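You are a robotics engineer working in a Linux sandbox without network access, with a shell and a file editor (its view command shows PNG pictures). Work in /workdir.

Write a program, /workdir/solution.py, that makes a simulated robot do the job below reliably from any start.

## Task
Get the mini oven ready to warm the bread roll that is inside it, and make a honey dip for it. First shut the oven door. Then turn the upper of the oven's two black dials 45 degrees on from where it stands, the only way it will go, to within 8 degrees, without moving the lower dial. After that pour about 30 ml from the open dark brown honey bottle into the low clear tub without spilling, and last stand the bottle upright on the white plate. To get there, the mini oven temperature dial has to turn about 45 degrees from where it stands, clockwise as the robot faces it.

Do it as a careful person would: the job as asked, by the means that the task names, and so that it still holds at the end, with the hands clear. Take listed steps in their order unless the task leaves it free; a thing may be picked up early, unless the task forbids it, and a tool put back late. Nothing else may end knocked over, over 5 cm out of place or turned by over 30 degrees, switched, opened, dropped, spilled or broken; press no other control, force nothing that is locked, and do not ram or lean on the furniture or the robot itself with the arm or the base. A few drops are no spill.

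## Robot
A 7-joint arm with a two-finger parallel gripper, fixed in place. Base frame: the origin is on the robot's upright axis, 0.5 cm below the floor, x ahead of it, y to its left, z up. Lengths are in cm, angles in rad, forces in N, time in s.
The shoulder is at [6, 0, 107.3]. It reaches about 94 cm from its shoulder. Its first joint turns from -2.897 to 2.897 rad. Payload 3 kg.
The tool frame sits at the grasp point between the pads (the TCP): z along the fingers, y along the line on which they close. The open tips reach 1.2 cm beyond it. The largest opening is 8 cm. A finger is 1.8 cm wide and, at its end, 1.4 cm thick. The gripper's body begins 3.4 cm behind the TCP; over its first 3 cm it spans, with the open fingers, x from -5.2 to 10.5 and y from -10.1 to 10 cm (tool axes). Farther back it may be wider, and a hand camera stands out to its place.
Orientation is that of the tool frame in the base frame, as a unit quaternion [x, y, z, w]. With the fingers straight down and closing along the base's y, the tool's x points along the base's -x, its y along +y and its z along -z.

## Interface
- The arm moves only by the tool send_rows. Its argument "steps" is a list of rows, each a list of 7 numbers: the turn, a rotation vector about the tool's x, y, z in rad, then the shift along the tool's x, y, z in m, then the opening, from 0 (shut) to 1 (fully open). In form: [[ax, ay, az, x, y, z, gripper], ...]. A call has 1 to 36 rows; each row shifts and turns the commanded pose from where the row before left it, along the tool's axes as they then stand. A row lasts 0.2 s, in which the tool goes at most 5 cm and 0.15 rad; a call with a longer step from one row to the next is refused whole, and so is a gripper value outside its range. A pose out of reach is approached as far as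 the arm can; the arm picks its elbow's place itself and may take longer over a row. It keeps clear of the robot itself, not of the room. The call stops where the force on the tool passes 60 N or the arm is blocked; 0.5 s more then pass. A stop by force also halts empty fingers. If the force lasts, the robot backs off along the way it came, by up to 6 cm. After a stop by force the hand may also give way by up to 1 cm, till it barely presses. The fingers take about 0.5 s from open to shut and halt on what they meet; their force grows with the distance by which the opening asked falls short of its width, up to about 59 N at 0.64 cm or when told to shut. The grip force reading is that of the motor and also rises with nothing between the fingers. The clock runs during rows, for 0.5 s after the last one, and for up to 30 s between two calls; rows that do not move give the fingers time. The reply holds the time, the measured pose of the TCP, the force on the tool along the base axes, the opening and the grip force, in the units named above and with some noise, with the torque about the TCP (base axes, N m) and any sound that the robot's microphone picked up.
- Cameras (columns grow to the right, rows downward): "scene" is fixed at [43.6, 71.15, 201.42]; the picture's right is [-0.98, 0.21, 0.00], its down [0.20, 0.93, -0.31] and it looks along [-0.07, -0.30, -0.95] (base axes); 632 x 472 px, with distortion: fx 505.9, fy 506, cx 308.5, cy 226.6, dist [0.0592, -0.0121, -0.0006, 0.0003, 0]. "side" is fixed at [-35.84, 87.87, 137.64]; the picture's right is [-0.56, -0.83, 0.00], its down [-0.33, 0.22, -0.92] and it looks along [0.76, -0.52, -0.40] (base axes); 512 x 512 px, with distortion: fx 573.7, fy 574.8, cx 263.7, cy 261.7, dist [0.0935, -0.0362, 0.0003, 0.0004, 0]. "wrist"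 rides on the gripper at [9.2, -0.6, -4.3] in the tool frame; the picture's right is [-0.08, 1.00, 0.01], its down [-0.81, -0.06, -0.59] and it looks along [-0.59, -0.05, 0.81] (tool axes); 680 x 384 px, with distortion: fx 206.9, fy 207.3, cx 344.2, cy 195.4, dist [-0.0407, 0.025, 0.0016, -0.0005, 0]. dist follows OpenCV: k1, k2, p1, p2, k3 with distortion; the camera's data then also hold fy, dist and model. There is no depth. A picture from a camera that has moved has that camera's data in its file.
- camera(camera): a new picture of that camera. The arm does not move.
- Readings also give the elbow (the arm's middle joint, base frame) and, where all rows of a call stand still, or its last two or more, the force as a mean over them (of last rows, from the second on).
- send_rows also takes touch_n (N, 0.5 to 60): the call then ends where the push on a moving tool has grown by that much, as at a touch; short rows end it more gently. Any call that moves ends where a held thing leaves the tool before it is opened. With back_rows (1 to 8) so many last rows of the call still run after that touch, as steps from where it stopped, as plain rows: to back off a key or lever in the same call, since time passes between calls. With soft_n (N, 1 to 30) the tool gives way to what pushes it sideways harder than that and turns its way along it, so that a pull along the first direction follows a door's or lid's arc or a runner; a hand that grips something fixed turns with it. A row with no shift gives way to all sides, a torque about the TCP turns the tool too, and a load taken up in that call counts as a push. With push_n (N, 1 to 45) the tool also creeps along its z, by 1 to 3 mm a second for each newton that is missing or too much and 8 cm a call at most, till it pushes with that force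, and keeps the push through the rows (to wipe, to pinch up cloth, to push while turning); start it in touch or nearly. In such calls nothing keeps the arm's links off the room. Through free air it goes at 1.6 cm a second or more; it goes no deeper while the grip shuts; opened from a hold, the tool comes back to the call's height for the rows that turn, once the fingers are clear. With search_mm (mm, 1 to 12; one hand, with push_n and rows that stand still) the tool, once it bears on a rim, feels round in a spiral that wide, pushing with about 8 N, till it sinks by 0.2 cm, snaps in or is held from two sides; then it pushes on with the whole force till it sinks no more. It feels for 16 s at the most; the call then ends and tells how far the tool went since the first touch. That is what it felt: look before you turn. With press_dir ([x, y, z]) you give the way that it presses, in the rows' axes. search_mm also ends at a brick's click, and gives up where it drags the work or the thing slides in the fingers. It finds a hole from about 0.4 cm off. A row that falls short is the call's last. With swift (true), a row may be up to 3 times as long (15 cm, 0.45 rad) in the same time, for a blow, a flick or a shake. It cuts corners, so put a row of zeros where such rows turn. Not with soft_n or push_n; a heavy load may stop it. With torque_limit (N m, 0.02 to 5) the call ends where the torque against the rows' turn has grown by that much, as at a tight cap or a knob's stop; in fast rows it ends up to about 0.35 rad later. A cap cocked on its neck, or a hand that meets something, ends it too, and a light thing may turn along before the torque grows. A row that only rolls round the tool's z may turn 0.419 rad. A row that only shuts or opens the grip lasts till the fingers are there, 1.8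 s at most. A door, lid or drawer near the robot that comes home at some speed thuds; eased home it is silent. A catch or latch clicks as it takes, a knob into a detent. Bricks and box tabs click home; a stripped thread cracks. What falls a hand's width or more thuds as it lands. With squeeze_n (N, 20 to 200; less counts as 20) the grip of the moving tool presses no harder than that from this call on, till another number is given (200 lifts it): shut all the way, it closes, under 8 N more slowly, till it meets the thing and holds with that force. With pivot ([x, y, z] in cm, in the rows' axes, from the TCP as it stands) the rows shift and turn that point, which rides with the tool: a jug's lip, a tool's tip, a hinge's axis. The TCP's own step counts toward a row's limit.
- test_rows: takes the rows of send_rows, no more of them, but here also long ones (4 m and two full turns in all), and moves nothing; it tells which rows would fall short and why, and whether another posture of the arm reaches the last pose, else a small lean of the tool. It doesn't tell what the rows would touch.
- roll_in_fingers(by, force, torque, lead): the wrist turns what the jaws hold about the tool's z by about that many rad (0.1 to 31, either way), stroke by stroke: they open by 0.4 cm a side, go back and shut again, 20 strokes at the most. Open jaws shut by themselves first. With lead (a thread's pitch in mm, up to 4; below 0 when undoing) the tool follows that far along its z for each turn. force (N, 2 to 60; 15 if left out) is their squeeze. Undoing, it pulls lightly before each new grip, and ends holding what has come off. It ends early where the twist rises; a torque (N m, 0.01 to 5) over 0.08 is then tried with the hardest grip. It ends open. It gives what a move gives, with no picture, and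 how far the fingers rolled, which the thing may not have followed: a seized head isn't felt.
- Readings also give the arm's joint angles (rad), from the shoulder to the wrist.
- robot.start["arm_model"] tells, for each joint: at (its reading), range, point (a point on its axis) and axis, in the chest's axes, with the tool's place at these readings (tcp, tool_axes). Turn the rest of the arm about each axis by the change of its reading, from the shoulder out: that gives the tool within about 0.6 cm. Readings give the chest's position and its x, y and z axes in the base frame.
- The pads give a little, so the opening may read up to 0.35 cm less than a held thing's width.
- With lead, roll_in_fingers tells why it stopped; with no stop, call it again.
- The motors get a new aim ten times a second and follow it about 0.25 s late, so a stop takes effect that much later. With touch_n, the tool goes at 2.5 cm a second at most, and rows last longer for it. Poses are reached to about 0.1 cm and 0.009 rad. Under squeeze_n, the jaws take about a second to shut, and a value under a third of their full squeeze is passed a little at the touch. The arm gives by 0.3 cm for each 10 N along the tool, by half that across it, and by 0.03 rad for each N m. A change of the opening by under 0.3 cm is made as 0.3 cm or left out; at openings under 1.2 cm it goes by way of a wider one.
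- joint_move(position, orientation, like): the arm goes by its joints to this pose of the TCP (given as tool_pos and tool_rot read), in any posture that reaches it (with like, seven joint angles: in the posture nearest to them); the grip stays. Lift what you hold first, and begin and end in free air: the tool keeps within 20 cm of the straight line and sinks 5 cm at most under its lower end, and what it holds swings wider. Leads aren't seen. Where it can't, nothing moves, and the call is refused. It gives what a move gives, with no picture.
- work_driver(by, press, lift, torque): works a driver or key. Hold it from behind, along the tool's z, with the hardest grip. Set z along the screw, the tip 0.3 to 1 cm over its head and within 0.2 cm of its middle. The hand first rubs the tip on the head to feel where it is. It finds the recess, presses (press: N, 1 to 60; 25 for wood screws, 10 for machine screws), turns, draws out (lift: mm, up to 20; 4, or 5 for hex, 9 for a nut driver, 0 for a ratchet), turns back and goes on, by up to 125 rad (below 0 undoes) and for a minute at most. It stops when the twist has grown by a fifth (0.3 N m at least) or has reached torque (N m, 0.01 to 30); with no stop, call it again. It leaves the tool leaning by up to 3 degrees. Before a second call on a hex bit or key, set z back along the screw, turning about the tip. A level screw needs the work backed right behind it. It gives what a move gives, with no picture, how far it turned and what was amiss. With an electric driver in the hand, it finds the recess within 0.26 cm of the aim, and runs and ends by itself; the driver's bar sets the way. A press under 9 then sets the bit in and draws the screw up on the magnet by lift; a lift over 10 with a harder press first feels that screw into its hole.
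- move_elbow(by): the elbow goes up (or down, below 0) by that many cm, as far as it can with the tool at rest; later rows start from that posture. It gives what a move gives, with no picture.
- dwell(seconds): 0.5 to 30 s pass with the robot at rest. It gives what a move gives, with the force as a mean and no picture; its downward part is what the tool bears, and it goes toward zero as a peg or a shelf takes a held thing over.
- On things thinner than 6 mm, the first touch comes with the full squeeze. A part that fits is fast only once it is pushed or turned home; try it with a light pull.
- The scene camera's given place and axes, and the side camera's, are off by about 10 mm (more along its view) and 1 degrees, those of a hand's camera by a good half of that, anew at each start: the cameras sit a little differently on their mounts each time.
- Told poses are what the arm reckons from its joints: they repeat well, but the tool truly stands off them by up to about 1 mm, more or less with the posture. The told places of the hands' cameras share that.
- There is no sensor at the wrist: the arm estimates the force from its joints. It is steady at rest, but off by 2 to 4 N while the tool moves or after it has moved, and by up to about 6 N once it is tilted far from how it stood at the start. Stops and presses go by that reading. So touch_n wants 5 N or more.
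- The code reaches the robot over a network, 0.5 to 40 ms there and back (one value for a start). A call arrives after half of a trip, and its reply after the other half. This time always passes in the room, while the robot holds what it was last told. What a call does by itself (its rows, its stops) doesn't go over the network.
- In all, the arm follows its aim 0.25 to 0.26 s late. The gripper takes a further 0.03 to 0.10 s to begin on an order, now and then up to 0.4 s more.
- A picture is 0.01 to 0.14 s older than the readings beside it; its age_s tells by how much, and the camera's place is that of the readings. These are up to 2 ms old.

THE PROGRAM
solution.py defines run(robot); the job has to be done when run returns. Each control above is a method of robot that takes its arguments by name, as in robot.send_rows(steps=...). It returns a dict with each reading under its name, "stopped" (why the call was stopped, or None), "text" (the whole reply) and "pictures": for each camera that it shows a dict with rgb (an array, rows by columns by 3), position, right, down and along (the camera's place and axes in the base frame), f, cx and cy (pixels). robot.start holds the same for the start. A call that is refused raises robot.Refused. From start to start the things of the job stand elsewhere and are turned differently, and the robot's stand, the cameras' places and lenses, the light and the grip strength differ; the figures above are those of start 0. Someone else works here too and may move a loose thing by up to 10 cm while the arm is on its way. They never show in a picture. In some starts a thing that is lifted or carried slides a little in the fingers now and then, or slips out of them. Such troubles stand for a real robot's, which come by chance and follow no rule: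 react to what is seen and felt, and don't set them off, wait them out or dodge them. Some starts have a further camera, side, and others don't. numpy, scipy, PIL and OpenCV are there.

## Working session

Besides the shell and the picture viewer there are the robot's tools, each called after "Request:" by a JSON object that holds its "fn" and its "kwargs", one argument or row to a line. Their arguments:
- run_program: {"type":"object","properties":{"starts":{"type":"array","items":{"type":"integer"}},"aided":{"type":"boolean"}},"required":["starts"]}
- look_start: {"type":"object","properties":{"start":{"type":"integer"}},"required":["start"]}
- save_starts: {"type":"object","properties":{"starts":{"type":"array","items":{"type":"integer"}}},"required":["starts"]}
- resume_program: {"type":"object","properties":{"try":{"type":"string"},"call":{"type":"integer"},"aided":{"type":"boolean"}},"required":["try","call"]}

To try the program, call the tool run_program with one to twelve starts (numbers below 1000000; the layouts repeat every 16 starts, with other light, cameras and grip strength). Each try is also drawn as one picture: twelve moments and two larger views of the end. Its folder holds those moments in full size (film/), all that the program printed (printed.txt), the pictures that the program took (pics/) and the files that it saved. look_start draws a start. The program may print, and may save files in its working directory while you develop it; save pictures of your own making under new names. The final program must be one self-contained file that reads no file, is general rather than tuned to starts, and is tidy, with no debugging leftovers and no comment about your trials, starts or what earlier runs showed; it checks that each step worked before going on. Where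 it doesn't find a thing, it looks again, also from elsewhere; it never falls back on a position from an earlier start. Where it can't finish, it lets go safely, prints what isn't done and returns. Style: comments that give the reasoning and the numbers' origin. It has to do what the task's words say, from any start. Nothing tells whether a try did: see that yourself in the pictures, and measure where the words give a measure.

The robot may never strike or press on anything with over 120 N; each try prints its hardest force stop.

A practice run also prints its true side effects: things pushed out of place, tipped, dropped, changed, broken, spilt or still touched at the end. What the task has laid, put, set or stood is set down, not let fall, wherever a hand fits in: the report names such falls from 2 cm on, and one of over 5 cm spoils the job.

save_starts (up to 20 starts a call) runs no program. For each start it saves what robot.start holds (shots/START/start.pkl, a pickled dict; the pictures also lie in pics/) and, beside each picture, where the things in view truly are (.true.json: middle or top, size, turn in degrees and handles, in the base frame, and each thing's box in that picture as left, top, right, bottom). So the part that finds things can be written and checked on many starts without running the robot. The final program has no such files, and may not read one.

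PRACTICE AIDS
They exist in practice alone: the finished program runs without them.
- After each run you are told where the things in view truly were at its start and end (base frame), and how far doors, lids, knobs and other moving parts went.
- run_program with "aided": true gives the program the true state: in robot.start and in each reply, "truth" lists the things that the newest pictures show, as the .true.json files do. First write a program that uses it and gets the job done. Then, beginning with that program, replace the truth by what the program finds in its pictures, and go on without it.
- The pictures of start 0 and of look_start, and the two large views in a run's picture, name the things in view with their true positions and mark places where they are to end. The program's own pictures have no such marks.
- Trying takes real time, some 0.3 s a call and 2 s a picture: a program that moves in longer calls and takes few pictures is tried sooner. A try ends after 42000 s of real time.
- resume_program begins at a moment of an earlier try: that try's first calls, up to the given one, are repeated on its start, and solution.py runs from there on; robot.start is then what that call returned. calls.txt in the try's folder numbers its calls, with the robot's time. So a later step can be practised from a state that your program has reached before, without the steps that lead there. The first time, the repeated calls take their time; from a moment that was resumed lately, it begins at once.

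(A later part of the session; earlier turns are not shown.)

```bash
cd /workdir && cat src/c1_vision.py src/c2_outlines.py src/c3_finding.py
```

```text
# ---------------------------------------------------------------- seeing

# Things are found by laying their outlines over the pictures. An outline has a row for each
# of its points: the point, the direction in which the line runs, and what is to be seen there.
HIDDEN, EDGE, DARK_LEFT, BRIGHT_LINE, DARK_LINE = range(5)


def sample(image, pixels):
    flat = pixels.reshape(-1, 2)
    rows = np.resize(flat, (len(flat) // 1000 + 1, 1000, 2)).astype(np.float32)
    values = cv2.remap(image, rows, None, cv2.INTER_LINEAR, borderMode=cv2.BORDER_REPLICATE)
    return values.reshape(-1, image.shape[2])[:len(flat)].reshape(*pixels.shape[:-1], -1)


class Picture:
    def __init__(self, camera, data, arm, load=NOTHING):
        self.camera, self.tool, self.width = camera, arm.tool, arm.width
        self.arm_balls = arm_balls(arm.kin, arm.joints, np.vstack([finger_balls(arm.width), load]))[:2]
        self.told = pose(aim(data["along"], data["right"]), data["position"])
        self.focal, self.centre = np.array([data["f"], data.get("fy", data["f"])]), np.array([data["cx"], data["cy"]])
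        self.distortion = data.get("dist", [0] * 5)
        self.rgb = cv2.GaussianBlur(np.asarray(data["rgb"], np.float32), (0, 0), 0.6)
        self.size = np.array(self.rgb.shape[1::-1])

    def pose(self, k):
        off = getattr(k, self.camera)
        return self.told @ pose(rot(off[:3]), off[3:])

    def eye(self, k):
        return self.pose(k)[:3, 3]

    def project(self, k, points):
        """Pixels, and which of them lie in the picture."""
        x, y, z = np.moveaxis(apply(inv(self.pose(k)), points), -1, 0)
        x, y = x / np.maximum(z, 1), y / np.maximum(z, 1)
        k1, k2, p1, p2, k3 = self.distortion
        widest = 1.2 * ((self.size / 2 / self.focal) ** 2).sum()     # the lens model ends near the corners
        r2 = np.minimum(x * x + y * y, widest)
        radial = 1 + r2 * (k1 + r2 * (k2 + r2 * k3)) + 2 * (p1 * y + p2 * x) * (r2 < widest)
        pixels = np.stack([x * radial + p2 * r2, y * radial + p1 * r2], -1) * self.focal + self.centre
        return pixels, (z > 1) & ((pixels > 2) & (pixels < self.size - 3)).all(-1)

    def grain(self, blur):
        """The direction of the edges around each pixel, as the cosine and sine of twice its angle.
        Its length is near 1 by a lone edge, however faint, and near 0 in clutter or on a blank."""
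        shade = np.log(self.rgb + 20)
        gx, gy = (cv2.Sobel(shade, -1, *order, scale=1 / 8) for order in ((1, 0), (0, 1)))
        parts = np.dstack([(gy * gy - gx * gx).mean(2), (-2 * gx * gy).mean(2), (gx * gx + gy * gy).mean(2)])
        parts = cv2.GaussianBlur(parts / np.sqrt(parts[..., 2:] + 1e-4), (0, 0), blur)
        return parts[..., :2] / (parts[..., 2:] + 0.03 / (1 + blur))

    def edges(self, k, outline, reach):
        """Looks across the outline, up to reach pixels, for what should be there. Gives, for its
        points in view, their numbers, the pixels found, the normals, and how clear each is (0 to 1)."""
        points, kind = outline[:, :3], outline[:, 6].astype(int)
        pixels, inside = self.project(k, points)
        index = np.flatnonzero(inside & (kind != HIDDEN) & in_sight(*self.arm_balls, self.eye(k), points)[0]
                               & ~k.hides(self.eye(k), points))
        pixels = pixels[index]
        along = unit(self.project(k, points[index] + 0.05 * outline[index, 3:6])[0] - pixels)
        right = along[:, ::-1] * (-1, 1)
        steps = np.arange(-reach - 2, reach + 2.1, 0.25)
        profile = np.mean([sample(self.rgb, (pixels + a * along)[:, None] + steps[:, None] * right[:, None])
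                           for a in (-1.5, 0, 1.5)], 0) if len(index) else np.empty((0, len(steps), 3))
        before, middle, after = profile[:, :-16], profile[:, 8:-8], profile[:, 16:]
        shade = np.sqrt((before + after).mean(2) / 2 + 20)
        rise = profile[:, 10:-6] - profile[:, 6:-10]
        ridge = (middle - (before + after) / 2).mean(2) / 2
        slope = np.abs(after - before).mean(2) / 8
        strength = np.choose(kind[index, None], [0, np.sqrt((rise ** 2).mean(2)), rise.mean(2),
                                                 ridge - slope, -ridge - slope])
        peak = strength >= ndimage.maximum_filter1d(strength, 7, 1, mode="constant", cval=np.inf)
        strength = np.where(peak, np.maximum(strength, 0), 0) / shade
        best = (strength * np.exp(-2 * (steps[8:-8] / reach) ** 2)).argmax(1)
        clear = np.clip(strength[np.arange(len(index)), best] / 0.5 - 0.2, 0, 1)
        return index, pixels + steps[8:-8][best, None] * right, right, clear


def fit(k, free, outlines, pictures, reaches=(6, 4, 3)):
    """Shifts the named fields of the kitchen till the outlines lie on the pictures' edges.
    free gives, for each field, how far off it may well be."""
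    first = {name: np.array(getattr(k, name), float) for name in free}
    ends = np.cumsum([value.size for value in first.values()])

    def adopt(x):
        for (name, value), part in zip(first.items(), np.split(x, ends)):
            setattr(k, name, value + part.reshape(value.shape) * free[name])

    def outline(picture):
        return np.vstack([draw(k, picture) for draw in outlines])

    def misses(x):
        adopt(x)
        return np.concatenate([((p.project(k, outline(p)[index, :3])[0] - pixels) * normals).sum(1)
                               for p, (index, pixels, normals, _) in zip(pictures, found)])

    x, unity = np.zeros(ends[-1]), np.eye(ends[-1])
    for reach in reaches:
        found = [p.edges(k, outline(p), reach) for p in pictures]
        clear = np.concatenate([f[3] for f in found])
        miss = misses(x)
        J = np.column_stack([(misses(x + 0.002 * e) - miss) / 0.002 for e in unity])
        step = np.zeros_like(x)
        # Edges that disagree with the rest belong to something else, and count less and less.
        for tolerance in np.geomspace(reach, reach / 5, 12):
            weight = clear / (1 + ((miss + J @ step) / tolerance) ** 2) ** 2
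            step = -np.linalg.solve(J.T * weight @ J + unity, J.T @ (weight * miss) + x)
        x = x + step
        adopt(x)


def support(k, draw, pictures):
    """The share of an outline's points in view that lie on an edge; 0 if little of it is in view."""
    hits, count = [], 0
    for p in pictures:
        outline = draw(k, p)
        index, pixels, _, clear = p.edges(k, outline, 4)
        hits.extend(clear * (np.linalg.norm(pixels - p.project(k, outline[index, :3])[0], axis=1) < 1.3))
        count = max(count, (outline[:, 6] != HIDDEN).sum())
    return np.sum(hits) / max(len(hits), 0.6 * count)


def likely_places(k, name, draw, places, pictures, spacing, count):
    """Tries a thing's outline at all the places, which lie about spacing cm apart.
    Gives (score, place) for the best few that are well apart."""
    middle = places.mean(0)
    trial, scores = replace(k, **{name: middle}), np.zeros(len(places))
    for p in pictures:
        outline = draw(trial, p)
        outline = outline[outline[:, 6] != HIDDEN]
        grain = p.grain(max(1, 0.5 * spacing * p.focal[0] / np.linalg.norm(p.eye(k) - middle)))
        for part in np.array_split(np.arange(len(places)), len(places) // 500 + 1):
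            points = outline[:, :3] + places[part, None] - middle
            pixels, inside = p.project(k, points)
            x, y = np.moveaxis(p.project(k, points + 0.05 * outline[:, 3:6])[0] - pixels, -1, 0)
            cos, sin = np.moveaxis(sample(grain, pixels), -1, 0)
            scores[part] += (inside * (cos * (x * x - y * y) + sin * 2 * x * y) / (x * x + y * y + 1e-9)).mean(1)
    best = []
    while len(best) < count and scores.max() > 0:
        best.append((scores.max(), places[scores.argmax()]))
        scores[np.linalg.norm(places - best[-1][1], axis=1) < 3 * spacing] = 0
    return best


def grid(*ranges):
    """All points with their coordinates from the given (first, last, step)."""
    axes = [np.arange(first, last + step / 2, step) for first, last, step in ranges]
    return np.stack(np.meshgrid(*axes), -1).reshape(-1, len(axes))


# ---------------------------------------------------------------- outlines

def lines(corners, kind, count=8):
    """Points along the lines from corner to corner, leaving out the corners, which are round."""
    part = (np.arange(count)[:, None] + 1) / (count + 1)
    return np.vstack([np.column_stack([a + part * (b - a), np.tile([*unit(b - a), kind], (count, 1))])
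                      for a, b in zip(corners, corners[1:])])


def ring(centre, axes, radius, kind, count=40):
    """A circle about the third of the axes, anticlockwise."""
    angle = np.arange(count) * 2 * np.pi / count
    out = np.column_stack([np.cos(angle), np.sin(angle)]) @ axes[:, :2].T
    return np.column_stack([centre + radius * out, np.cross(axes[:, 2], out), np.full(count, kind)])


def drum(far, near, radius, eye, kind, count=24):
    """The silhouette of a cylinder: its far end's half circle, its two sides, and its near end's."""
    axis = unit(near - far)
    axes = aim(axis, eye - near)
    aside = np.dot(eye - near, axes[:, 0])
    cos = min(radius / aside, 1)
    ends = [ring(end, axes, radius, kind, count) for end in (far, near)]
    front = np.cos(np.arange(count) * 2 * np.pi / count) > cos
    ends[0][~front, 6], ends[1][front, 6] = HIDDEN, HIDDEN
    a, b = (radius * axes @ (cos, side * np.sqrt(1 - cos * cos), 0) for side in (1, -1))
    side_kind = kind if cos < 1 else HIDDEN
    return np.vstack([ends[0], lines([far + a, near + a], side_kind, count // 3),
                      lines([near + b, far + b], side_kind, count // 3), ends[1]])


# The oven's edges that show in any light: of its top, the seam in the top, and the dials' panel.
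OVEN_EDGES = (([(13, 0.9, 23.35), (-20.9, 0.9, 23.35), (-20.9, 30.5, 23.35)], EDGE),
              ([(-20.9, 30.5, 23.75), (21.9, 30.5, 23.75)], EDGE),
              ([(13.2, 1, 23.5), (13.2, 30.5, 23.5)], EDGE),
              ([(21.9, 30.5, 23.35), (21.9, -0.15, 23.35), (21.9, -0.15, -0.6), (14.6, -0.15, -0.6)], EDGE),
              ([(14.6, -0.15, -0.6), (14.6, -0.15, 23.2)], DARK_LEFT),
              ([(21.9, -0.15, 23.2), (14.6, -0.15, 23.2)], DARK_LEFT))
# The black frame of the shut door and its window, on the inner and on the outer face.
DOOR_INSIDE = (([(-21.45, 0.4, 0), (-21.45, 0.3, 23.35), (13.85, 0.3, 23.35), (13.85, 0.4, 0)], DARK_LEFT),
               ([(10.7, 0.8, 3.45), (-18.75, 0.8, 3.45), (-18.75, 0.7, 20.6), (10.7, 0.7, 20.6)], EDGE),
               ([(10.65, -0.1, 3.45), (10.65, -0.1, 20.6)], EDGE))
DOOR_OUTSIDE = (([(13.85, -0.5, 23.25), (-21.6, -0.5, 23.25), (-21.6, -0.4, -0.1), (13.85, -0.4, -0.1)], DARK_LEFT),
                ([(10.6, 0.2, 20.6), (10.6, 0.2, 3.8), (-18.5, 0.2, 3.8)], DARK_LEFT))


def oven_outline(k, picture):
    return np.vstack([lines(k.at(corners), kind) for corners, kind in OVEN_EDGES])


def door_outline(k, picture):
    turn = door_turn(k.door)
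    side = (k.local(picture.eye(k)) @ turn)[1]
    return np.vstack([lines(k.at(corners @ turn.T), kind if seen else HIDDEN)
                      for edges, seen in ((DOOR_INSIDE, side > 3), (DOOR_OUTSIDE, side < -3))
                      for corners, kind in edges])


def oven_with_door(k, picture):
    return np.vstack([oven_outline(k, picture), door_outline(k, picture)])


def finger_outline(k, picture):
    """The fingers' backs and tips, and the seam beside each black pad."""
    edges = ([(0.9, 2.52, -2.08), (0.9, 1.35, -0.48), (0.9, 1.33, 1.0), (0.9, 0.1, 1.0)],
             [(0.9, 0.81, -0.5), (0.9, 0.81, 1.0)])
    return np.vstack([lines(apply(picture.tool, np.add(corners, (0, picture.width / 2, 0)) * (1, side, 1)), EDGE, 4)
                      for side in (-1, 1) for corners in edges])


def toaster_outline(k, picture):
    """Its two black slots, the lever's slit, and the dark plinth's front."""
    def slot(left, right):
        return [(left, -8.4, 18.8), (right, -8.4, 18.8), (right, 8.4, 18.8), (left, 8.4, 18.8), (left, -8.4, 18.8)]

    edges = ((slot(-4.2, -1.25), DARK_LEFT), (slot(1.25, 4.2), DARK_LEFT),
             ([(0, -13.3, 6), (0, -13.3, 13)], DARK_LINE),
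             ([(5, -13.3, 1), (-5, -13.3, 1)], DARK_LEFT))
    return np.vstack([lines(k.at(k.local(k.toaster) + np.multiply(corners, k.toaster_size)), kind, 6)
                      for corners, kind in edges])


def tub_outline(k, picture):
    """Its white rim, and the fainter rim of its floor."""
    return np.vstack([ring(k.tub + 5.9 * k.scale * UP, np.eye(3), TUB_RIM * k.scale, BRIGHT_LINE),
                      ring(k.tub + 0.2 * k.scale * UP, np.eye(3), TUB_FLOOR * k.scale, EDGE, 20)])


def plate_outline(k, picture):
    return ring(k.plate + 1.85 * k.scale * UP, np.eye(3), PLATE_RADIUS * k.scale, EDGE)


def bottle_outline(k, picture):
    foot, shoulder, collar, lip = k.bottle + np.outer((0.4, 11.9, 15.3, BOTTLE_HEIGHT), UP) * k.scale
    neck = drum(collar, lip, NECK_RADIUS * k.scale, picture.eye(k), EDGE, 12)
    return np.vstack([drum(foot, shoulder, 3.7 * k.scale, picture.eye(k), EDGE), neck[12:]])


# ---------------------------------------------------------------- finding things

OVEN_FREEDOM = dict(hinge=3.0, yaw=0.05, door=3.0)
# The cameras are told to be about 1 cm and 1 degree off, the hand's by half of that.
CAMERA_FREEDOM = dict(wrist=(0.01, 0.01, 0.01, 0.7, 0.7, 0.7), scene=(0.02, 0.02, 0.02, 2, 2, 3))


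def room_direction(k, picture, height):
    """The direction, up to quarter turns, along which most level edges of the room run."""
    points = grid((-50, 140, 0.5), (-90, 140, 0.5), (height, height, 1))
    pixels, inside = picture.project(k, points)
    points, pixels = points[inside], pixels[inside]
    cos, sin = sample(picture.grain(2), pixels).T
    angle = np.arctan2(sin, cos) / 2
    stretch = np.stack([picture.project(k, points + step)[0] - pixels for step in np.eye(3)[:2]], -1)
    x, y = np.linalg.solve(stretch, np.stack([np.cos(angle), np.sin(angle)], -1)[..., None])[..., 0].T
    votes = np.bincount(np.round(np.degrees(np.arctan2(y, x))).astype(int) % 90, (cos ** 2 + sin ** 2) ** 2, 90)
    return np.radians(ndimage.gaussian_filter1d(votes, 1.5, mode="wrap").argmax())


def spot_oven(k, picture, shoulder):
    """Finds the oven roughly in the scene picture, anywhere within reach and facing the robot."""
    places = shoulder + grid((-30, 104, 2), (-104, 104, 2), (-32, -8, 8))
    distance = np.linalg.norm(places - shoulder, axis=1)
    places = places[picture.project(k, places)[1] & (distance > 40) & (distance < 105)]
    direction = room_direction(k, picture, shoulder[2] - 20)
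    for door in (88.0, 70.0, 50.0, 30.0):
        trials = []
        for yaw in direction + np.arange(4) * np.pi / 2:
            ahead = places[unit(level(places - shoulder)) @ (-np.sin(yaw), np.cos(yaw), 0) > 0.3]
            if len(ahead):
                guess = replace(k, yaw=yaw, door=door)
                trials += [replace(guess, hinge=place)
                           for _, place in likely_places(guess, "hinge", oven_with_door, ahead, [picture], 2, 6)]
        if adopt_best(k, trials, OVEN_FREEDOM, oven_with_door, [picture], 0.62):
            return True
    return False


def adopt_best(k, trials, free, draw, pictures, least, looks_right=None):
    """Fits each trial kitchen, and makes the best supported one k's own if its support reaches least.
    That is about half of the outline: more where the whole room's clutter is searched, less for the clear tub."""
    for trial in trials:
        fit(trial, free, [draw], pictures, (8, 5, 4, 3))
    trials = [trial for trial in trials if looks_right is None or looks_right(trial, pictures)]
    scores = [support(trial, draw, pictures) for trial in trials]
    if max(scores, default=0) < least:
        return False
    vars(k).update(vars(trials[np.argmax(scores)]))
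    return True


def find(k, name, draw, places, spacing, pictures, free, least, looks_right=None):
    trials = [replace(k, **{name: place}) for _, place in likely_places(k, name, draw, places, pictures, spacing, 6)]
    return adopt_best(k, trials, free, draw, pictures, least, looks_right)


def colours(k, points, pictures):
    """The colours at those of the points that are in view, each against its picture's median colour."""
    found = [np.empty((0, 3))]
    for p in pictures:
        pixels, inside = p.project(k, points)
        seen = inside & in_sight(*p.arm_balls, p.eye(k), points)[0] & ~k.hides(p.eye(k), points)
        found.append((sample(p.rgb, pixels)[seen] + 5) / (np.median(p.rgb[::4, ::4], (0, 1)) + 5))
    return np.vstack(found)


def plate_is_white(k, pictures):
    """Its rim is nearly colourless and as bright as the room, which tells it from a coloured plate."""
    rim = colours(k, ring(k.plate + 1.5 * UP, np.eye(3), 0.85 * PLATE_RADIUS * k.scale, EDGE)[:, :3], pictures)
    return len(rim) > 10 and np.median(rim.min(1) / rim.max(1)) > 0.75 and np.median(rim) > 0.9


def bottle_is_brown(k, pictures):
    """It stands free, and its wall is dark and, where no label or mirror image covers it, reddish."""
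    wall = colours(k, np.vstack([ring(k.bottle + h * k.scale * UP, np.eye(3), r * k.scale, EDGE, 16)[:, :3]
                                 for h, r in ((4, 3.5), (8, 3.5), (11.5, 3.5), (12.5, 3.2), (16.5, 1.3))]), pictures)
    if len(wall) < 10 or k.gap(k.bottle + 10 * UP, ("bottle", "others")) < BODY_RADIUS - 1.5:
        return False
    return np.percentile(wall[:, 1], 30) < 0.6 and np.percentile(wall[:, 0] / wall[:, 1], 80) > 1.2


def around(k, place, reach, spacing):
    return place + grid((-reach, reach, spacing), (-reach, reach, spacing), (0, 0, 1)) @ k.oven[:3, :3].T


def find_fingers(k, pictures):
    """Where the hand camera sits, roughly: at the shift that puts the white fingers and their black pads right."""
    shifts = grid(*[(-2.1, 2.1, 0.15)] * 3)
    white, black = [(1.07, -0.3), (1.07, 0.7), (1.6, -1.3), (2.0, -2.0)], [(0.55, -0.3), (0.55, 0.75)] * 2
    contrast = 0
    for p in pictures:
        marks = apply(p.tool, [(0.9, side * (p.width / 2 + y), z) for y, z in white + black for side in (-1, 1)])
        pixels = p.project(Kitchen(), marks - (shifts @ p.told[:3, :3].T)[:, None])[0]
        contrast += sample(cv2.GaussianBlur(p.rgb, (0, 0), 3), pixels).mean(2) @ np.repeat((1, -1), 8)
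    k.wrist = np.r_[0, 0, 0, shifts[contrast.argmax()]]
    fit(k, dict(wrist=(0, 0, 0, 0.5, 0.5, 0.5)), [finger_outline], pictures, (8, 6, 4))


def find_oven(k, pictures):
    """From a rough place, which may be 6 cm off."""
    places = k.hinge + grid(*[(-7, 7, 1)] * 3)
    return find(k, "hinge", oven_with_door, places, 1, pictures, OVEN_FREEDOM, 0.5)


def find_door(k, pictures):
    trials = [replace(k, door=angle) for angle in range(0, 91, 4)]
    return adopt_best(k, trials, dict(door=2), door_outline, pictures, 0.4)


def find_plate(k, pictures):
    """The first search spans the counter beside the oven, and gives that counter's height.
    Later ones go a little beyond the 10 cm by which someone may have moved a thing."""
    if k.plate is None:
        places, free = k.at(grid((32, 100, 1.5), (-12, 24, 1.5), (-12, 8, 2))), 2.0
    else:
        places, free = around(k, k.plate, 12, 1.5), (2, 2, 0)
    return find(k, "plate", plate_outline, places, 1.5, pictures, dict(plate=free), 0.45, plate_is_white)


def find_tub(k, pictures):
    top = k.local(k.plate)[2]
    places = k.at(grid((30, 75, 0.7), (-16, 8, 0.7), (top, top, 1))) if k.tub is None else around(k, k.tub, 12, 0.7)
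    return find(k, "tub", tub_outline, places, 0.7, pictures, dict(tub=(1, 1, 0)), 0.25)


def find_toaster(k, pictures):
    """Its proportions aren't tied to the oven's, and its height shifts the slots most, so several are tried."""
    top = k.local(k.plate)[2]
    places = k.at(grid((32, 60, 1), (6, 30, 1), (top, top, 1)))
    sized = [replace(k, toaster_size=(1, 1, height)) for height in np.arange(0.84, 1.21, 0.04)]
    trials = [replace(guess, toaster=place) for guess in sized
              for _, place in likely_places(guess, "toaster", toaster_outline, places, pictures, 1, 1)]
    return adopt_best(k, trials, dict(toaster=(1, 1, 0), toaster_size=0.05), toaster_outline, pictures, 0.45)


def find_bottle(k, pictures):
    """The silhouette depends on the side it is seen from, so a wide stretch is searched patch by patch."""
    if k.bottle is None:
        patches = k.at(grid((-20, 55, 12.5), (-10, 3, 12.5), (0, 0, 1)))
    else:
        patches = around(k, k.bottle, 10, 10)
    unknown, found = replace(k, bottle=None), []
    for patch in patches:
        places = k.ground(around(k, patch, 6.3, 0.7))
        found += likely_places(unknown, "bottle", bottle_outline, places, pictures, 0.7, 3)
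    found.sort(key=lambda best: -best[0])
    return adopt_best(k, [replace(k, bottle=place) for _, place in found[:10]], dict(bottle=(1, 1, 0)),
                      bottle_outline, pictures, 0.45, bottle_is_brown)


def bottle_is_there(k, pictures):
    """A last look from close by, where the hand hides much of it: it fails if the bottle shows elsewhere."""
    now = replace(k)
    return not find_bottle(now, pictures) or np.linalg.norm(now.bottle - k.bottle) < 1


def dial_angle(k, picture, centre):
    """Degrees clockwise from the top at which a dial's mark stands, or None if it can't be made out.
    The dial is only some 30 pixels wide, so it is drawn finely (drum, fin, white mark), blurred like
    the picture, and turned and shifted till the drawing explains the picture best."""
    fine, half = 8, int(3.2 * picture.focal[0] / np.linalg.norm(picture.eye(k) - k.at(centre)))
    pixel, inside = picture.project(k, k.at(centre - (0, DIAL_DRUM, 0)))
    corner = np.round(pixel) - half
    seen = sample(picture.rgb, corner + grid(*[(0, 2 * half - 1, 1)] * 2)).mean(1)
    round_part = [(DIAL_RADIUS * np.cos(a), y, DIAL_RADIUS * np.sin(a))
                  for a in np.arange(32) / 5 for y in (0, -DIAL_DRUM)]
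    fin = list(itertools.product((-0.37, 0.37), (-DIAL_DRUM, -DIAL_FIN), (-1.42, 1.42)))
    mark = list(itertools.product((-0.13, 0.13), (-DIAL_FIN,), (0.25, 1.4)))

    def unexplained(x):
        layers = np.zeros((2, 2 * half * fine, 2 * half * fine), np.float32)
        for layer, part in ((0, round_part), (0, fin), (1, mark)):
            pixels = picture.project(k, k.at(centre + part @ rot([0, x[0], 0]).T))[0] - corner + 10 * x[1:]
            cv2.fillConvexPoly(layers[layer], cv2.convexHull(np.int32((pixels + 0.5) * fine)), 1)
        drawn = [cv2.GaussianBlur(cv2.resize(layer, (2 * half,) * 2, interpolation=cv2.INTER_AREA), (0, 0), 1.1)
                 for layer in layers]
        basis = np.column_stack([np.ones(len(seen)), grid(*[(0, 2 * half - 1, 1)] * 2)] + [d.ravel() for d in drawn])
        return np.var(seen - basis @ np.linalg.lstsq(basis, seen, rcond=None)[0]) / (np.var(seen) + 1e-6)

    rough = min(grid((-np.pi, np.pi, 0.2), (-0.2, 0.2, 0.2), (-0.2, 0.2, 0.2)), key=unexplained)
    best = minimize(unexplained, rough, method="Nelder-Mead",
                    options=dict(initial_simplex=np.vstack([rough, rough + 0.1 * np.eye(3)]), xatol=0.003))
    return np.degrees(best.x[0]) if inside and best.fun < 0.35 else None


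class Heap:
    """The honey in the tub, measured by how far it has spread; the arm's force reading is far too
    rough to weigh it. It spreads in a circle round the stream, as far as the tub's wall lets it.
    Seen from the side, it is 0.55 * sqrt(d) cm thick at d cm inside that circle,
    so that 30 ml all but cover the floor."""
    CELL = 0.2

    def __init__(self, k, empty):
        self.k, self.ml = replace(k, bottle=None), 0.0
        self.cells = around(k, k.tub + 0.4 * UP, TUB_RADIUS, self.CELL)
        middles = around(k, k.tub + 0.4 * UP, 3, self.CELL)
        self.radius = np.linalg.norm(level(self.cells - k.tub), axis=1) / k.scale
        self.distances = np.linalg.norm(self.cells - middles[:, None], axis=2)
        self.agreement = -np.mean(self.distances ** 2, 1)       # in doubt, the stream is in the middle
        self.bare = np.median(self.colours(empty)[self.in_view(empty)], 0)

    def colours(self, picture):
        return sample(picture.rgb, picture.project(self.k, self.cells)[0]) + 2

    def in_view(self, picture):
        """The cells that show through the tub's mouth, clear of its white rim, the arm and the things around."""
        k, eye = self.k, picture.eye(self.k)
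        rays = eye - self.cells
        at_rim = np.linalg.norm(level(self.cells + rays / rays[:, 2:] * 5.5 - k.tub), axis=1) / k.scale
        return (in_sight(*picture.arm_balls, eye, self.cells)[0] & ~k.hides(eye, self.cells)
                & (np.maximum(at_rim, self.radius) < TUB_RIM - 0.4))

    def yellow(self, picture):
        """Against the bare floor, honey has a fifth more green than blue, even where it shines.
        Along its blurred border, it ends where its colour has fallen to half."""
        side = round(len(self.cells) ** 0.5)
        _, green, blue = (self.colours(picture) / self.bare).T.reshape(3, side, side)
        tinted = green > 1.2 * blue + 0.03
        strong = green - blue > ndimage.maximum_filter(green - blue, 7) / 2
        return (tinted & (strong | ndimage.minimum_filter(tinted, 5))).ravel()

    def measure(self, picture):
        """Gives the honey's amount in ml. Each middle has one circle that is as large as the
        honey in view; the one that has agreed best with all pictures fills in what is hidden."""
        seen, floor = self.in_view(picture), self.radius < TUB_FLOOR - 0.1
        honey = self.yellow(picture) & seen
        if (honey & floor).any():
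            radii = np.sort(self.distances[:, seen & floor], 1)[:, :honey.sum()][:, -1]
            inside = (self.distances <= radii[:, None]) & floor
            self.agreement += (inside == honey)[:, seen].sum(1)
            best = self.agreement.argmax()
            thickness = 0.55 * np.sqrt(radii[best] - self.distances[best, inside[best]]).mean()
            self.ml = np.where(seen, honey, inside[best]).sum() * self.CELL ** 2 * thickness
        return self.ml
```

```bash
cd /workdir; grep -H -i "slip" runs/*/printed.txt | cut -c1-260; grep -v "swing\|^find\|jaws" runs/021_start226/dev.txt | cut -c1-200
```

```text
runs/017_start103/printed.txt:SLIP 65.3 stopped in row 12: the held thing left the tool; the commanded pose is now the measured one 0.0 [ 26.62 -11.59  -0.15]
runs/017_start103/printed.txt:SLIP 255.5 stopped in row 7: the held thing left the tool; the commanded pose is now the measured one 0.0 [ -0.   -11.76   4.37]
runs/017_start3/printed.txt:SLIP 243.0 stopped in row 8: the held thing left the tool; the commanded pose is now the measured one 0.0 [ -0.12 -11.71   5.99]
runs/021_start237/printed.txt:SLIP 115.3 stopped in row 10: the held thing left the tool; the commanded pose is now the measured one 3.24 [ -0.11 -11.55  10.01]
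approach the oven door (0, 0, 5) 40.3 0.5
approach the bottle (Grip(pitch=30, opening=7.0, low=15.3, short=0.0, flipped=False, width=3.15), 0) 73.4 0.5
onward 15 0.5
approach the bottle (Grip(pitch=3, opening=8.0, low=6.3, short=0.55, flipped=False, width=7.15), 0) 105.2 0.5
onward (-45, -1, 18) 0.5
nod 77.9 0.0: 0.0 0.0 0.0 0.0
nod 79.2 0.0: 0.0 0.0 0.0 0.0
nod 80.7 0.0: 0.0 0.0 0.0 0.0
nod 82.4 0.0: 0.0 0.0 0.0 0.0
nod 83.7 0.0: 0.0 0.0 0.0 0.0
nod 84.9 0.0: 0.0 0.0 0.0 0.0
nod 86.5 0.0: 0.0 0.0 0.0 0.0
nod 88.1 0.0: 0.0 0.0 0.0 0.0
nod 89.4 0.0: 0.2 0.2 0.3 0.3
nod 91.6 1.6: 2.2 2.8 4.2 6.1 8.2 8.5 10.0 11.2 12.2 13.1 13.9 12.3
nod 92.6 12.3: 12.7 13.7 14.7 16.0 16.7 17.3 17.6 16.6
nod 93.9 16.6: 18.9 18.9 18.9 18.9
nod 94.7 20.0: 22.3 22.8
nod 95.9 21.8: 24.6
nod 96.5 22.3: 24.4
onward 0 0.5
```

```bash
cd /workdir && cat src/b_plan.py; cat dev/dose2.py dev/lev3.py dev/lev4.py dev/h6.py
```

```text
# ---------------------------------------------------------------- shapes

# The things' shapes, measured in pictures. All of them are multiplied by one scale,
# which is found anew from the oven's size. The oven's frame has its origin on the
# door's hinge, x to the right along the hinge, y into the oven and z up.
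OVEN_LOW, OVEN_HIGH = (-21.0, -0.2, -2.2), (21.9, 30.5, 23.5)
DOOR_LOW, DOOR_HIGH = (-21.6, -0.6, 0), (13.9, 0.8, 23.4)
COUNTER_FRONT = -17.5
BAR, BAR_RADIUS, BAR_HALF = np.array([-4.2, -4.35, 21.55]), 0.6, 12.2   # handle of the shut door
DIAL, LOWER_DIAL = np.array([18.2, -0.35, 17.1]), np.array([18.2, -0.35, 7.2])
DIAL_RADIUS, DIAL_DRUM, DIAL_FIN = 1.5, 1.1, 2.55   # drum and fin stand out this far
BOTTLE_HEIGHT, BODY_RADIUS, NECK_RADIUS = 17.7, 3.8, 1.55
TUB_HEIGHT, TUB_RADIUS, TUB_RIM, TUB_FLOOR = 6.0, 5.0, 4.85, 3.8
PLATE_HEIGHT, PLATE_RADIUS, PLATE_FLOOR = 2.0, 9.9, 0.55
TOASTER = np.array([8.1, 13.4, 19.1])   # half width, half length, height

# The hand as balls (x, y, z, radius in the tool frame): its body and the body's corners,
# the box under it, the camera on its stalk, and the wrist with its side grip.
HAND = np.array(
    [[0, y, -5.6, 2.2] for y in np.linspace(-8, 8, 9)]
    + [[0, y, -8.3, 2.6] for y in np.linspace(-7.8, 7.8, 5)]
    + [[x, y, -4.4, 1.0] for x in (-1, 1) for y in (-9, -3, 0, 3, 9)]
    + [[-3.9, y, z, 1.6] for y in (-1, 1) for z in (-6.2, -8.4)]
    + [[9.2, 0, -5.5, 2.0], [6.5, 0, -7.0, 1.0], [4.5, 0, -8.2, 1.0]])
WRIST = np.array([[0, 0, -12.5, 4.5], [-4.6, -4.6, -12.3, 2.8], [0, 0, -17, 4.6], [0, 0, -22, 5.0]])
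NOTHING = np.empty((0, 4))


def finger_balls(width):
    return np.array([[0, side * (width / 2 + y), z, r]
                     for side in (-1, 1) for y, z, r in ((0.5, 0.2, 1.1), (1.3, -2.0, 1.4))])


def bottle_balls(held, scale):
    """The bottle as balls; held is the pose of its foot in the tool frame."""
    balls = np.array([[0, 0, z, r] for z, r in ((3.9, 3.9), (7, 3.8), (10.5, 4.0), (14.2, 3.3), (16.8, 1.8))]
                     + [[2.6 * np.cos(a), 2.6 * np.sin(a), 1.1, 1.4] for a in np.arange(6) * np.pi / 3]) * scale
    return np.column_stack([apply(held, balls[:, :3]), balls[:, 3]])


def link_balls(points, axes):
    """Centres and radii of balls over the upper arm, elbow, forearm and wrist joint."""
    shoulder, elbow, wrist = points[:, 1], points[:, 3], points[:, 4]
    upper, hinge, fore, side = (axes[:, j] for j in (2, 3, 4, 5))
    centres = [shoulder + 19 * upper, shoulder + 26 * upper, elbow + 5.5 * hinge, elbow - 5.5 * hinge,
               wrist - 32 * fore, wrist - 24 * fore, wrist - 16 * fore + 5 * side,
               wrist - 9 * fore + 9 * side, wrist + 7.5 * side, wrist]
    return np.stack(centres, 1), np.array([6, 6, 5.8, 5.8, 6, 6, 4, 3.5, 5.3, 5.3])


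def arm_balls(kin, q, load):
    """For each posture, the centres of all the balls; their radii; the joints' axes."""
    R, p, points, axes = kin.forward(q)
    links, link_radii = link_balls(points, axes)
    riding = np.vstack([WRIST, HAND, load])
    centres = np.concatenate([links, p[:, None] + riding[:, :3] @ R.transpose(0, 2, 1)], 1)
    return centres, np.r_[link_radii, riding[:, 3]], axes


def in_sight(centres, radii, eye, points):
    """For each posture, which of the points its balls leave in view. Balls right at the eye
    are the camera itself, and those right at a point are the thing that is looked at."""
    along = (centres - eye) @ unit(points - eye).T
    aside = ((centres - eye) ** 2).sum(-1)[..., None] - along ** 2
    between = (along > 4) & (along < np.linalg.norm(points - eye, axis=1) - 2.5)
    return ~(between & (aside < radii[:, None] ** 2)).any(1)


def box_gap(p, low, high):
    out = np.maximum(np.asarray(low) - p, p - high)
    return np.linalg.norm(np.maximum(out, 0), axis=-1) + np.minimum(out.max(-1), 0)


def rounded_box_gap(p, low, high, radius):
    return box_gap(p, np.add(low, radius), np.subtract(high, radius)) - radius


def can_gap(p, foot, radius, height):
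    flat = np.stack([np.hypot(p[..., 0] - foot[0], p[..., 1] - foot[1]), p[..., 2] - foot[2]], -1)
    return box_gap(flat, (-radius, 0), (radius, height))


def door_turn(degrees):
    """Takes points of the shut door to where they are at that opening."""
    return rot([np.radians(degrees), 0, 0])


@dataclass
class Kitchen:
    """What is known of the workplace. Loose things are given by the middle of their foot."""
    hinge: np.ndarray = None
    yaw: float = 0.0
    scale: float = 1.0
    door: float = 0.0               # degrees open
    bottle: np.ndarray = None
    tub: np.ndarray = None
    plate: np.ndarray = None
    toaster: np.ndarray = None
    toaster_size: np.ndarray = (1, 1, 1)
    wrist: np.ndarray = (0,) * 6    # how each camera sits off its told pose: turn and shift
    scene: np.ndarray = (0,) * 6

    @property
    def oven(self):
        return pose(rot(UP * self.yaw), self.hinge)

    def at(self, points):
        """From the oven's frame at scale 1 to the base frame."""
        return apply(self.oven, np.asarray(points, float) * self.scale)

    def local(self, points):
        return apply(inv(self.oven), points) / self.scale

    def axes(self, yaw, pitch):
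        return self.oven[:3, :3] @ facing(yaw, pitch)

    @property
    def step(self):
        """Where the toaster's counter begins, which may be the higher one: half way to its lever."""
        return (OVEN_HIGH[0] + self.local(self.toaster)[0]) / 2

    def hides(self, eye, points):
        """Which of the points lie behind the oven, the toaster or the bottle, seen from the eye."""
        p = self.local(points + np.geomspace(1, 25, 12)[:, None, None] * unit(eye - points))
        gap = box_gap(p, np.add(OVEN_LOW, (0, 1, 0)), OVEN_HIGH)
        if self.toaster is not None:
            on_toaster = (p - self.local(self.toaster)) / self.toaster_size
            gap = np.minimum(gap, box_gap(on_toaster, (-7.5, -12, 0), (7.5, 12, 18)))
        if self.bottle is not None:
            gap = np.minimum(gap, can_gap(p, self.local(self.bottle), BODY_RADIUS, 12))
        return (gap < -0.4).any(0)

    def gap(self, points, ignore=(), door=None):
        """Distance from each point to the nearest thing."""
        p = self.local(points)
        on_door = p @ door_turn(self.door if door is None else door)
        dial = np.array([DIAL_RADIUS, DIAL_FIN, DIAL_RADIUS])
        bar = np.array([BAR_HALF, BAR_RADIUS, BAR_RADIUS])
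        parts = [("oven", box_gap, p, OVEN_LOW, OVEN_HIGH),
                 ("oven", box_gap, p, LOWER_DIAL - dial, LOWER_DIAL + dial),
                 ("dial", box_gap, p, DIAL - dial, DIAL + dial),
                 ("door", box_gap, on_door, DOOR_LOW, DOOR_HIGH),
                 ("door", box_gap, on_door, BAR - bar, BAR + bar),
                 ("counter", box_gap, p, (-28, COUNTER_FRONT, -99), (300, 99, -12))]
        if self.toaster is None:
            # Till the things on the counter are found, all the room over it counts as taken.
            parts += [("others", box_gap, p, (-28, COUNTER_FRONT, -99), (300, 99, OVEN_HIGH[2]))]
        else:
            toaster, tub, plate = self.local([self.toaster, self.tub, self.plate])
            x, y, z = TOASTER * self.toaster_size
            top, on_toaster = tub[2], p - toaster
            parts += [("counter", box_gap, p, (-28, COUNTER_FRONT, -99), (self.step + 1, 99, OVEN_LOW[2])),
                      ("counter", box_gap, p, (self.step, COUNTER_FRONT, -99), (300, 99, top)),
                      ("toaster", rounded_box_gap, on_toaster, (-x, -y, -3), (x, y, z), 3),
                      ("toaster", box_gap, on_toaster, (-2.5, -y - 3.4, 0), (4, 0, 0.82 * z)),    # lever and knob
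                      # Other people's things stand along the back and beyond the plate: keep out of there.
                      ("others", box_gap, p, (toaster[0], max(plate[1] + PLATE_RADIUS, 10), top), (300, 99, top + 30)),
                      ("others", box_gap, p, (plate[0] + PLATE_RADIUS, COUNTER_FRONT, top), (300, 99, top + 5)),
                      ("others", box_gap, p, (plate[0] + 25, COUNTER_FRONT, top), (300, 99, top + 30)),
                      ("plate", can_gap, p, plate, PLATE_RADIUS, PLATE_HEIGHT),
                      ("tub", can_gap, p, tub, TUB_RADIUS, TUB_HEIGHT)]
        if self.bottle is not None:
            parts += [("bottle", can_gap, p, self.local(self.bottle), *size)
                      for size in ((BODY_RADIUS, 12.8), (3.3, 15.4), (NECK_RADIUS, BOTTLE_HEIGHT))]
        return self.scale * np.min([shape(*args) for name, shape, *args in parts if name not in ignore], 0)

    def ground(self, points):
        """The spots of the counters or the plate that lie under the points."""
        p = self.local(points)
        plate = self.local(self.plate)
        p[..., 2] = np.select([np.linalg.norm(level(p - plate), axis=-1) < PLATE_RADIUS, p[..., 0] > self.step],
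                              [plate[2] + PLATE_FLOOR, plate[2]], OVEN_LOW[2])
        return self.at(p)


# ---------------------------------------------------------------- planning

@dataclass
class Way:
    """One way of doing a stage: the poses that the tool passes through."""
    poses: list
    cost: float = 0.0
    detail: object = None


@dataclass
class Leg:
    """What holds on the stretch up to a pose: the balls that ride on the hand,
    the things that may be touched, the door's opening if it has changed by then,
    and the points that the scene camera should see at the end of it."""
    load: np.ndarray = field(default_factory=lambda: finger_balls(8))
    ignore: tuple = ()
    door: float = None
    watched: np.ndarray = None


class Planner:
    """Picks, among ways of doing a step, one that the joints allow and that leaves most room."""
    LEAST = np.array([0.5, 1.0, 0.04])     # to the kitchen (cm), to the robot itself (cm), to a joint's end (rad)
    BAREST = np.array([0.1, 0.5, 0.02])    # where nothing else goes; the balls are a little larger than the arm
    AMPLE = np.array([3.0, 4.0, 0.35])
    WEIGHT = np.array([3.0, 1.0, 1.0])

    def __init__(self, arm, kitchen):
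        self.arm, self.kin, self.kitchen = arm, arm.kin, kitchen
        self.least = self.LEAST
        self.eye = np.array(arm.robot.start["pictures"]["scene"]["position"])

    def room(self, q, leg):
        """For each posture, the three kinds of room in the order of LEAST."""
        balls, radii, axes = arm_balls(self.kin, q, leg.load)
        kitchen = self.kitchen.gap(balls, leg.ignore, leg.door) - radii
        # The robot's own stand: its top plate, its mast and the head on the mast.
        stand = np.min([box_gap(balls, (-18, -12, 0), (18, 22, 74)), can_gap(balls, (-14, 18, 74), 3, 90),
                        can_gap(balls, (-14, 18, 151), 10, 30)], 0) - radii
        outer, hand, fore = slice(6, None), slice(10 + len(WRIST), None), slice(5, 9)
        column = np.min([can_gap(balls[:, outer], self.kin.shoulder - 34 * UP, 7.5, 34)]
                        + [np.linalg.norm(balls[:, outer] - self.kin.shoulder - side * axes[:, 1:2], axis=-1) - 6.5
                           for side in (-7, 7)], 0) - radii[outer]
        forearm = (np.linalg.norm(balls[:, fore, None] - balls[:, None, hand], axis=-1)
                   - radii[fore, None] - radii[hand])
        own = np.min([stand.min(1), column.min(1), forearm.min((1, 2))], 0)
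        return np.column_stack([kitchen.min(1), own, self.kin.margin(q)])

    def follow(self, q, poses, legs):
        """Runs each posture through its poses. Gives the last postures and a cost (inf if it fails)."""
        q, cost = q.copy(), np.zeros(len(q))
        for k, leg in enumerate(legs):
            R, p = self.kin.forward(q)[:2]
            spin, shift = rotvec(R.transpose(0, 2, 1) @ poses[:, k, :3, :3]), poses[:, k, :3, 3] - p
            count = np.ceil(np.maximum(np.linalg.norm(shift, axis=1) / 3, np.linalg.norm(spin, axis=1) / 0.16) + 1e-6)
            least = np.tile(self.AMPLE, (len(q), 1))
            for i in itertools.count(1):
                now = np.flatnonzero(np.isfinite(cost) & (count >= i))
                if not len(now):
                    break
                part = i / count[now, None]
                R_goal = R[now] @ Rotation.from_rotvec(spin[now] * part).as_matrix()
                new, miss = self.kin.solve(q[now], R_goal, p[now] + shift[now] * part, 2)
                least[now] = np.minimum(least[now], self.room(new, leg))
                failed = (miss > 0.015) | (least[now] < self.least).any(1)
                cost[now] += np.where(failed, np.inf, 0.03 * np.linalg.norm(new - q[now], axis=1))
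                q[now] = new
            cost += (1 - least / self.AMPLE) ** 3 @ self.WEIGHT
            if leg.watched is not None:
                seen = in_sight(*arm_balls(self.kin, q, leg.load)[:2], self.eye, leg.watched)
                cost += 40 * (1 - seen.mean(1)) ** 2
        return q, cost

    def entries(self, first, leg, tries):
        """Postures at the first poses to which the joints can swing straight and in free air."""
        here = self.arm.joints
        way = np.repeat(np.arange(len(first)), tries)
        goal = first[way]
        # Guesses with the elbow up and the first joint roughly toward the goal.
        q = np.random.default_rng(0).uniform([-1, -0.8, -1, 1.5, -2.5, 0, -3.4], [1, 0.8, 1, 2.7, 2.5, 2, 1.8],
                                             (len(way), 7))
        q[:, 0] += np.arctan2(goal[:, 1, 3] - self.kin.shoulder[1], goal[:, 0, 3] - self.kin.shoulder[0])
        q[::tries] = here
        q, miss = self.kin.solve(q, goal[:, :3, :3], goal[:, :3, 3], 25)
        # A swing is quick and may stray from its line, so it is kept well off everything:
        # 2.5 cm at its end, and 5 cm half way. It also keeps inside joint_move's own limits
        # (20 cm aside, 5 cm down), so that the robot has no cause to take another way.
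        end = np.array([2.5, 2.0, 0])
        start = np.minimum(self.room(here, leg)[0] - 0.3, end)
        good = (miss < 0.003) & (self.room(q, leg) >= np.maximum(end, self.LEAST)).all(1)
        way, q, origin = way[good], q[good], self.arm.tool[:3, 3]
        for part in np.linspace(0, 1, 30)[1:-1]:
            if len(q):
                between = here + part * (q - here)
                line, gone = first[way, :3, 3] - origin + 1e-6, self.kin.forward(between)[1] - origin
                need = start + part * (end - start) + (2.5 * np.sin(np.pi * part) ** 2, 0, 0)
                good = ((self.room(between, leg) >= need).all(1) & (gone[:, 2] > np.minimum(line[:, 2], 0) - 4)
                        & (np.linalg.norm(np.cross(gone, unit(line)), axis=1) < 18))
                way, q = way[good], q[good]
        # What stands behind the robot isn't looked at, so the upper arm shouldn't lean far back.
        return way, q, 0.1 * np.linalg.norm(q - here, axis=1) + 3 * np.maximum(-0.9 - q[:, 1], 0)

    def search(self, stages, swing):
        """Beam search through stages, each (ways, legs). With swing, the arm may take any posture
        at the first pose. Gives (cost, first posture, first stage's way) for the best few."""
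        ways, legs = stages[0]
        if swing:
            first = np.array([w.poses[0] for w in ways])
            choice, q, cost = self.entries(first, legs[0], int(np.clip(500 // len(ways), 4, 40)))
        else:
            choice, q, cost = np.arange(len(ways)), np.tile(self.arm.joints, (len(ways), 1)), np.zeros(len(ways))
        origins, origin = [(posture, ways[k]) for posture, k in zip(q, choice)], np.arange(len(q))
        for n, (ways, legs) in enumerate(stages):
            if not len(q):
                break
            if n:
                choice = np.tile(np.arange(len(ways)), len(q))
                q, cost, origin = (np.repeat(a, len(ways), 0) for a in (q, cost, origin))
            q, more = self.follow(q, np.array([w.poses for w in ways])[choice], legs)
            cost = cost + more + np.array([w.cost for w in ways])[choice]
            best = np.argsort(cost)[:min(20, np.isfinite(cost).sum())]
            q, cost, origin = q[best], cost[best], origin[best]
        return [(c, *origins[k]) for c, k in zip(cost, origin)]

    def enter(self, choices):
        """Swings the arm to the start of the best of several chains of stages, and gives its first way,
        or None. The robot may refuse a swing, or end it in another posture, for which the plan doesn't hold."""
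        for _ in range(3):
            plans = [plan for stages in choices for plan in self.search(stages, True)]
            for _, posture, way in sorted(plans, key=lambda plan: plan[0]):
                with suppress(self.arm.robot.Refused):
                    self.arm.swing(way.poses[0], posture)
                    break
            else:
                break
            if np.abs(self.arm.joints - posture).max() < 0.3:
                return way
        return None
# dose2.py run:x,y,z .. : scene crops during dosing in unaided runs
exec(open('/workdir/dev/off.py').read())
ims=[];names=[];N=9
for a in sys.argv[1:]:
    run,c=a.split(':');c=np.array(eval(c))
    calls=[l.split() for l in open(f'runs/{run}/calls.txt') if l[0].isdigit()];idx=[i+1 for i,l in enumerate(calls) if l[3]=='dwell'][-N:]
    fs=[f for f in sorted(glob.glob(f'runs/{run}/pics/*.png')) if '/000_' not in f];F=dict(zip([i for i,l in enumerate(calls) if l[3]=='camera'],fs))
    for i in idx:
        p=pic(F[i])
        if i==idx[0]:
            q=pic(F[idx[-1]]);x,y=proj(p,c-2*UP)[0].astype(int);w=q['rgb'][y-30:y+30,x-30:x+30].astype(float);m=np.argwhere((w[...,1]>1.6*w[...,2]+20));y,x=(m.mean(0)+(y-30,x-30)).astype(int)
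        ims.append(cv2.resize(p['rgb'][y-30:y+30,x-30:x+30,::-1],(170,170),interpolation=cv2.INTER_CUBIC));names.append(run[-3:]+' '+calls[i][1]+('*' if calls[i-2][3]=='send_rows' else ''))
mont(ims,N,'viz/a.png',1,names)
# lev3.py tagregex runs.. : level views, rectified on plane through the tub's axis (60 px/cm); ticks at 0,.5,1.. on side walls (green) and near wall (blue)
exec(open('/workdir/dev/off.py').read())
import re
def side_outline(k,p):
    o=p.eye(k);d=unit(level(o-k.tub));D=np.linalg.norm(level(o-k.tub));n=np.cross(UP,d);out=[]
    for s in(1,-1): out.append(lines([k.tub+h*k.scale*UP+r*k.scale*(r/D*d+s*np.sqrt(1-(r/D)**2)*n) for h,r in((0,3.8),(5.8,4.76))],EDGE,12))
    R=ring(k.tub+6.0*k.scale*UP,np.eye(3),4.9*k.scale,EDGE,60);R[(R[:,:3]-k.tub)@d<1,6]=HIDDEN
    F=ring(k.tub,np.eye(3),3.8*k.scale,EDGE,40);F[(F[:,:3]-k.tub)@d<1,6]=HIDDEN
    return np.vstack(out+[R,F])
def rect(l,S=40,H=3.2):
    k=Kitchen(**l['k']);p=Pic(l);k.bottle=None
    fit(k,dict(tub=(.4,.4,.3)),[side_outline],[p],(5,4,3,2))
    o=p.eye(k);d=unit(level(o-k.tub));n=np.cross(UP,d);D=np.linalg.norm(level(o-k.tub))
    gx=np.arange(-4.6*S,4.6*S)/S;gz=H-np.arange((H+.9)*S)/S
    im=cv2.remap(pic(l['file'])['rgb'][...,::-1].copy(),p.project(k,k.tub+gx[None,:,None]*n+gz[:,None,None]*UP)[0].astype(np.float32),None,cv2.INTER_CUBIC)
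    return im,k,D,o[2]-k.tub[2],gx,gz,d
if __name__=='__main__':
  ims=[];names=[];S=40;H=3.2 if '2' in sys.argv[1] else 2.0
  for run in sys.argv[2:]:
    for l in load(run):
      if re.match(sys.argv[1],l['tag']):
        im,k,D,e,gx,gz,d=rect(l,S,H)
        for h in np.arange(0,H-.4,.5):
            r=(3.72+.165*h)*k.scale;w=8 if h%1==0 else 4
            for x,z,c in((-r-.3,h,(0,200,0)),(r+.3,h,(0,200,0)),(0,e+(h-e)*D/(D-r),(255,200,0))):
                x,y=int((x+4.6)*S),int((H-z)*S);cv2.line(im,(x-w,y),(x+w,y),c)
        ims.append(im);names.append('%s %s e%.1f'%(run[9:],l['tag'][3:],e))
  mont(ims,4,'viz/b.png',1,names)
# lev4.py runs.. : depth of the red band at the near wall in level views
__name__='x';exec(open('/workdir/dev/lev3.py').read())
for run in sys.argv[1:]:
    out=[]
    for l in load(run):
      if l['tag'].startswith('low'):
        im,k,D,e,gx,gz,d=rect(l,60,4.6);im=im.astype(float)+3;red=(im[...,2]-im[...,1])/(im[...,2]+im[...,1]);hs=[]
        for x0 in np.arange(-2.5,2.6,.5):
            pr=red[:,np.abs(gx-x0)<.25].mean(1);pr-=np.median(pr[-20:])*.5+np.median(pr[:10])*.5;m=np.flatnonzero(pr>0.42*np.median(pr[pr>pr.max()/2]));z=gz[m[[0,-1]]]
            r=(3.72+.165*np.clip(z,0,9))*k.scale;h=e+(z-e)*(D-np.sqrt(r*r-(x0*.8)**2))/D;hs.append(h)
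        t,b=np.median(hs,0);h=t-b;out.append('%s: %.2f(%.2f) %.0fml'%(l['tag'][3:],h,b,np.pi*(3.72*k.scale+.0825*h)**2*h))
    print(run[9:],'s%.3f'%k.scale,' | '.join(out))
exec(open('/workdir/dev/off.py').read())
T={0:17.5,218:20.5,213:22.5,217:24,1:25,212:29,216:30,220:33,222:38,223:22}
def PicL(l):
    p=Pic(l);arm=Arm(Fake(0));p.arm_balls=arm_balls(arm.kin,l['joints'],np.vstack([finger_balls(l['width']),bottle_balls(l['held'],l['k']['scale'])]))[:2];return p
R={}
for n in T:
    L=load('020_start%d'%n);I=[i for i,l in enumerate(L) if l['tag'].startswith('dose')];k=Kitchen(**L[I[0]]['k']);h=Heap(k,PicL(L[I[0]-1]));rows=[]
    for i in I:
        if L[i]['tag'].endswith(' 0.0'): continue
        p=PicL(L[i]);h.measure(p);seen,floor=h.in_view(p),h.radius<TUB_FLOOR-.1;honey=h.yellow(p)&seen
        if not honey.any(): continue
        b=h.agreement.argmax();d=h.distances[b];r=np.sort(d[seen&floor])[:honey.sum()][-1];m=np.where(seen,honey,(d<=r)&floor);ins=(d<=r)&floor
        rows.append((L[i]['time'],h.ml,m.sum()*.04,r,h.radius[d.argmin()],m.sum()*.04*np.sqrt(r-d[ins]).mean()*.3*15/8,ins.sum()/floor.sum(),(seen&floor).sum()/floor.sum()))
    R[n]=np.array(rows);print(n,T[n],R[n][-1,1:],'ratio %.2f %.2f'%(T[n]/R[n][-1,1],T[n]/R[n][-1,5]))
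pickle.dump(R,open('/tmp/h6.pkl','wb'))
for c in (1,5):
    D=np.array([(a[i,c],(a[i+1,c]-a[i-1,c])/2) for a in R.values() for i in range(2,len(a)-2) if a[i-2,0]==a[i+2,0] and (np.diff(a[i-2:i+3,1])>.4).all()])
    print(c,[(lo,round(float(np.median(D[(D[:,0]>=lo)&(D[:,0]<lo+5),1])),2)) for lo in range(0,25,5)])
```

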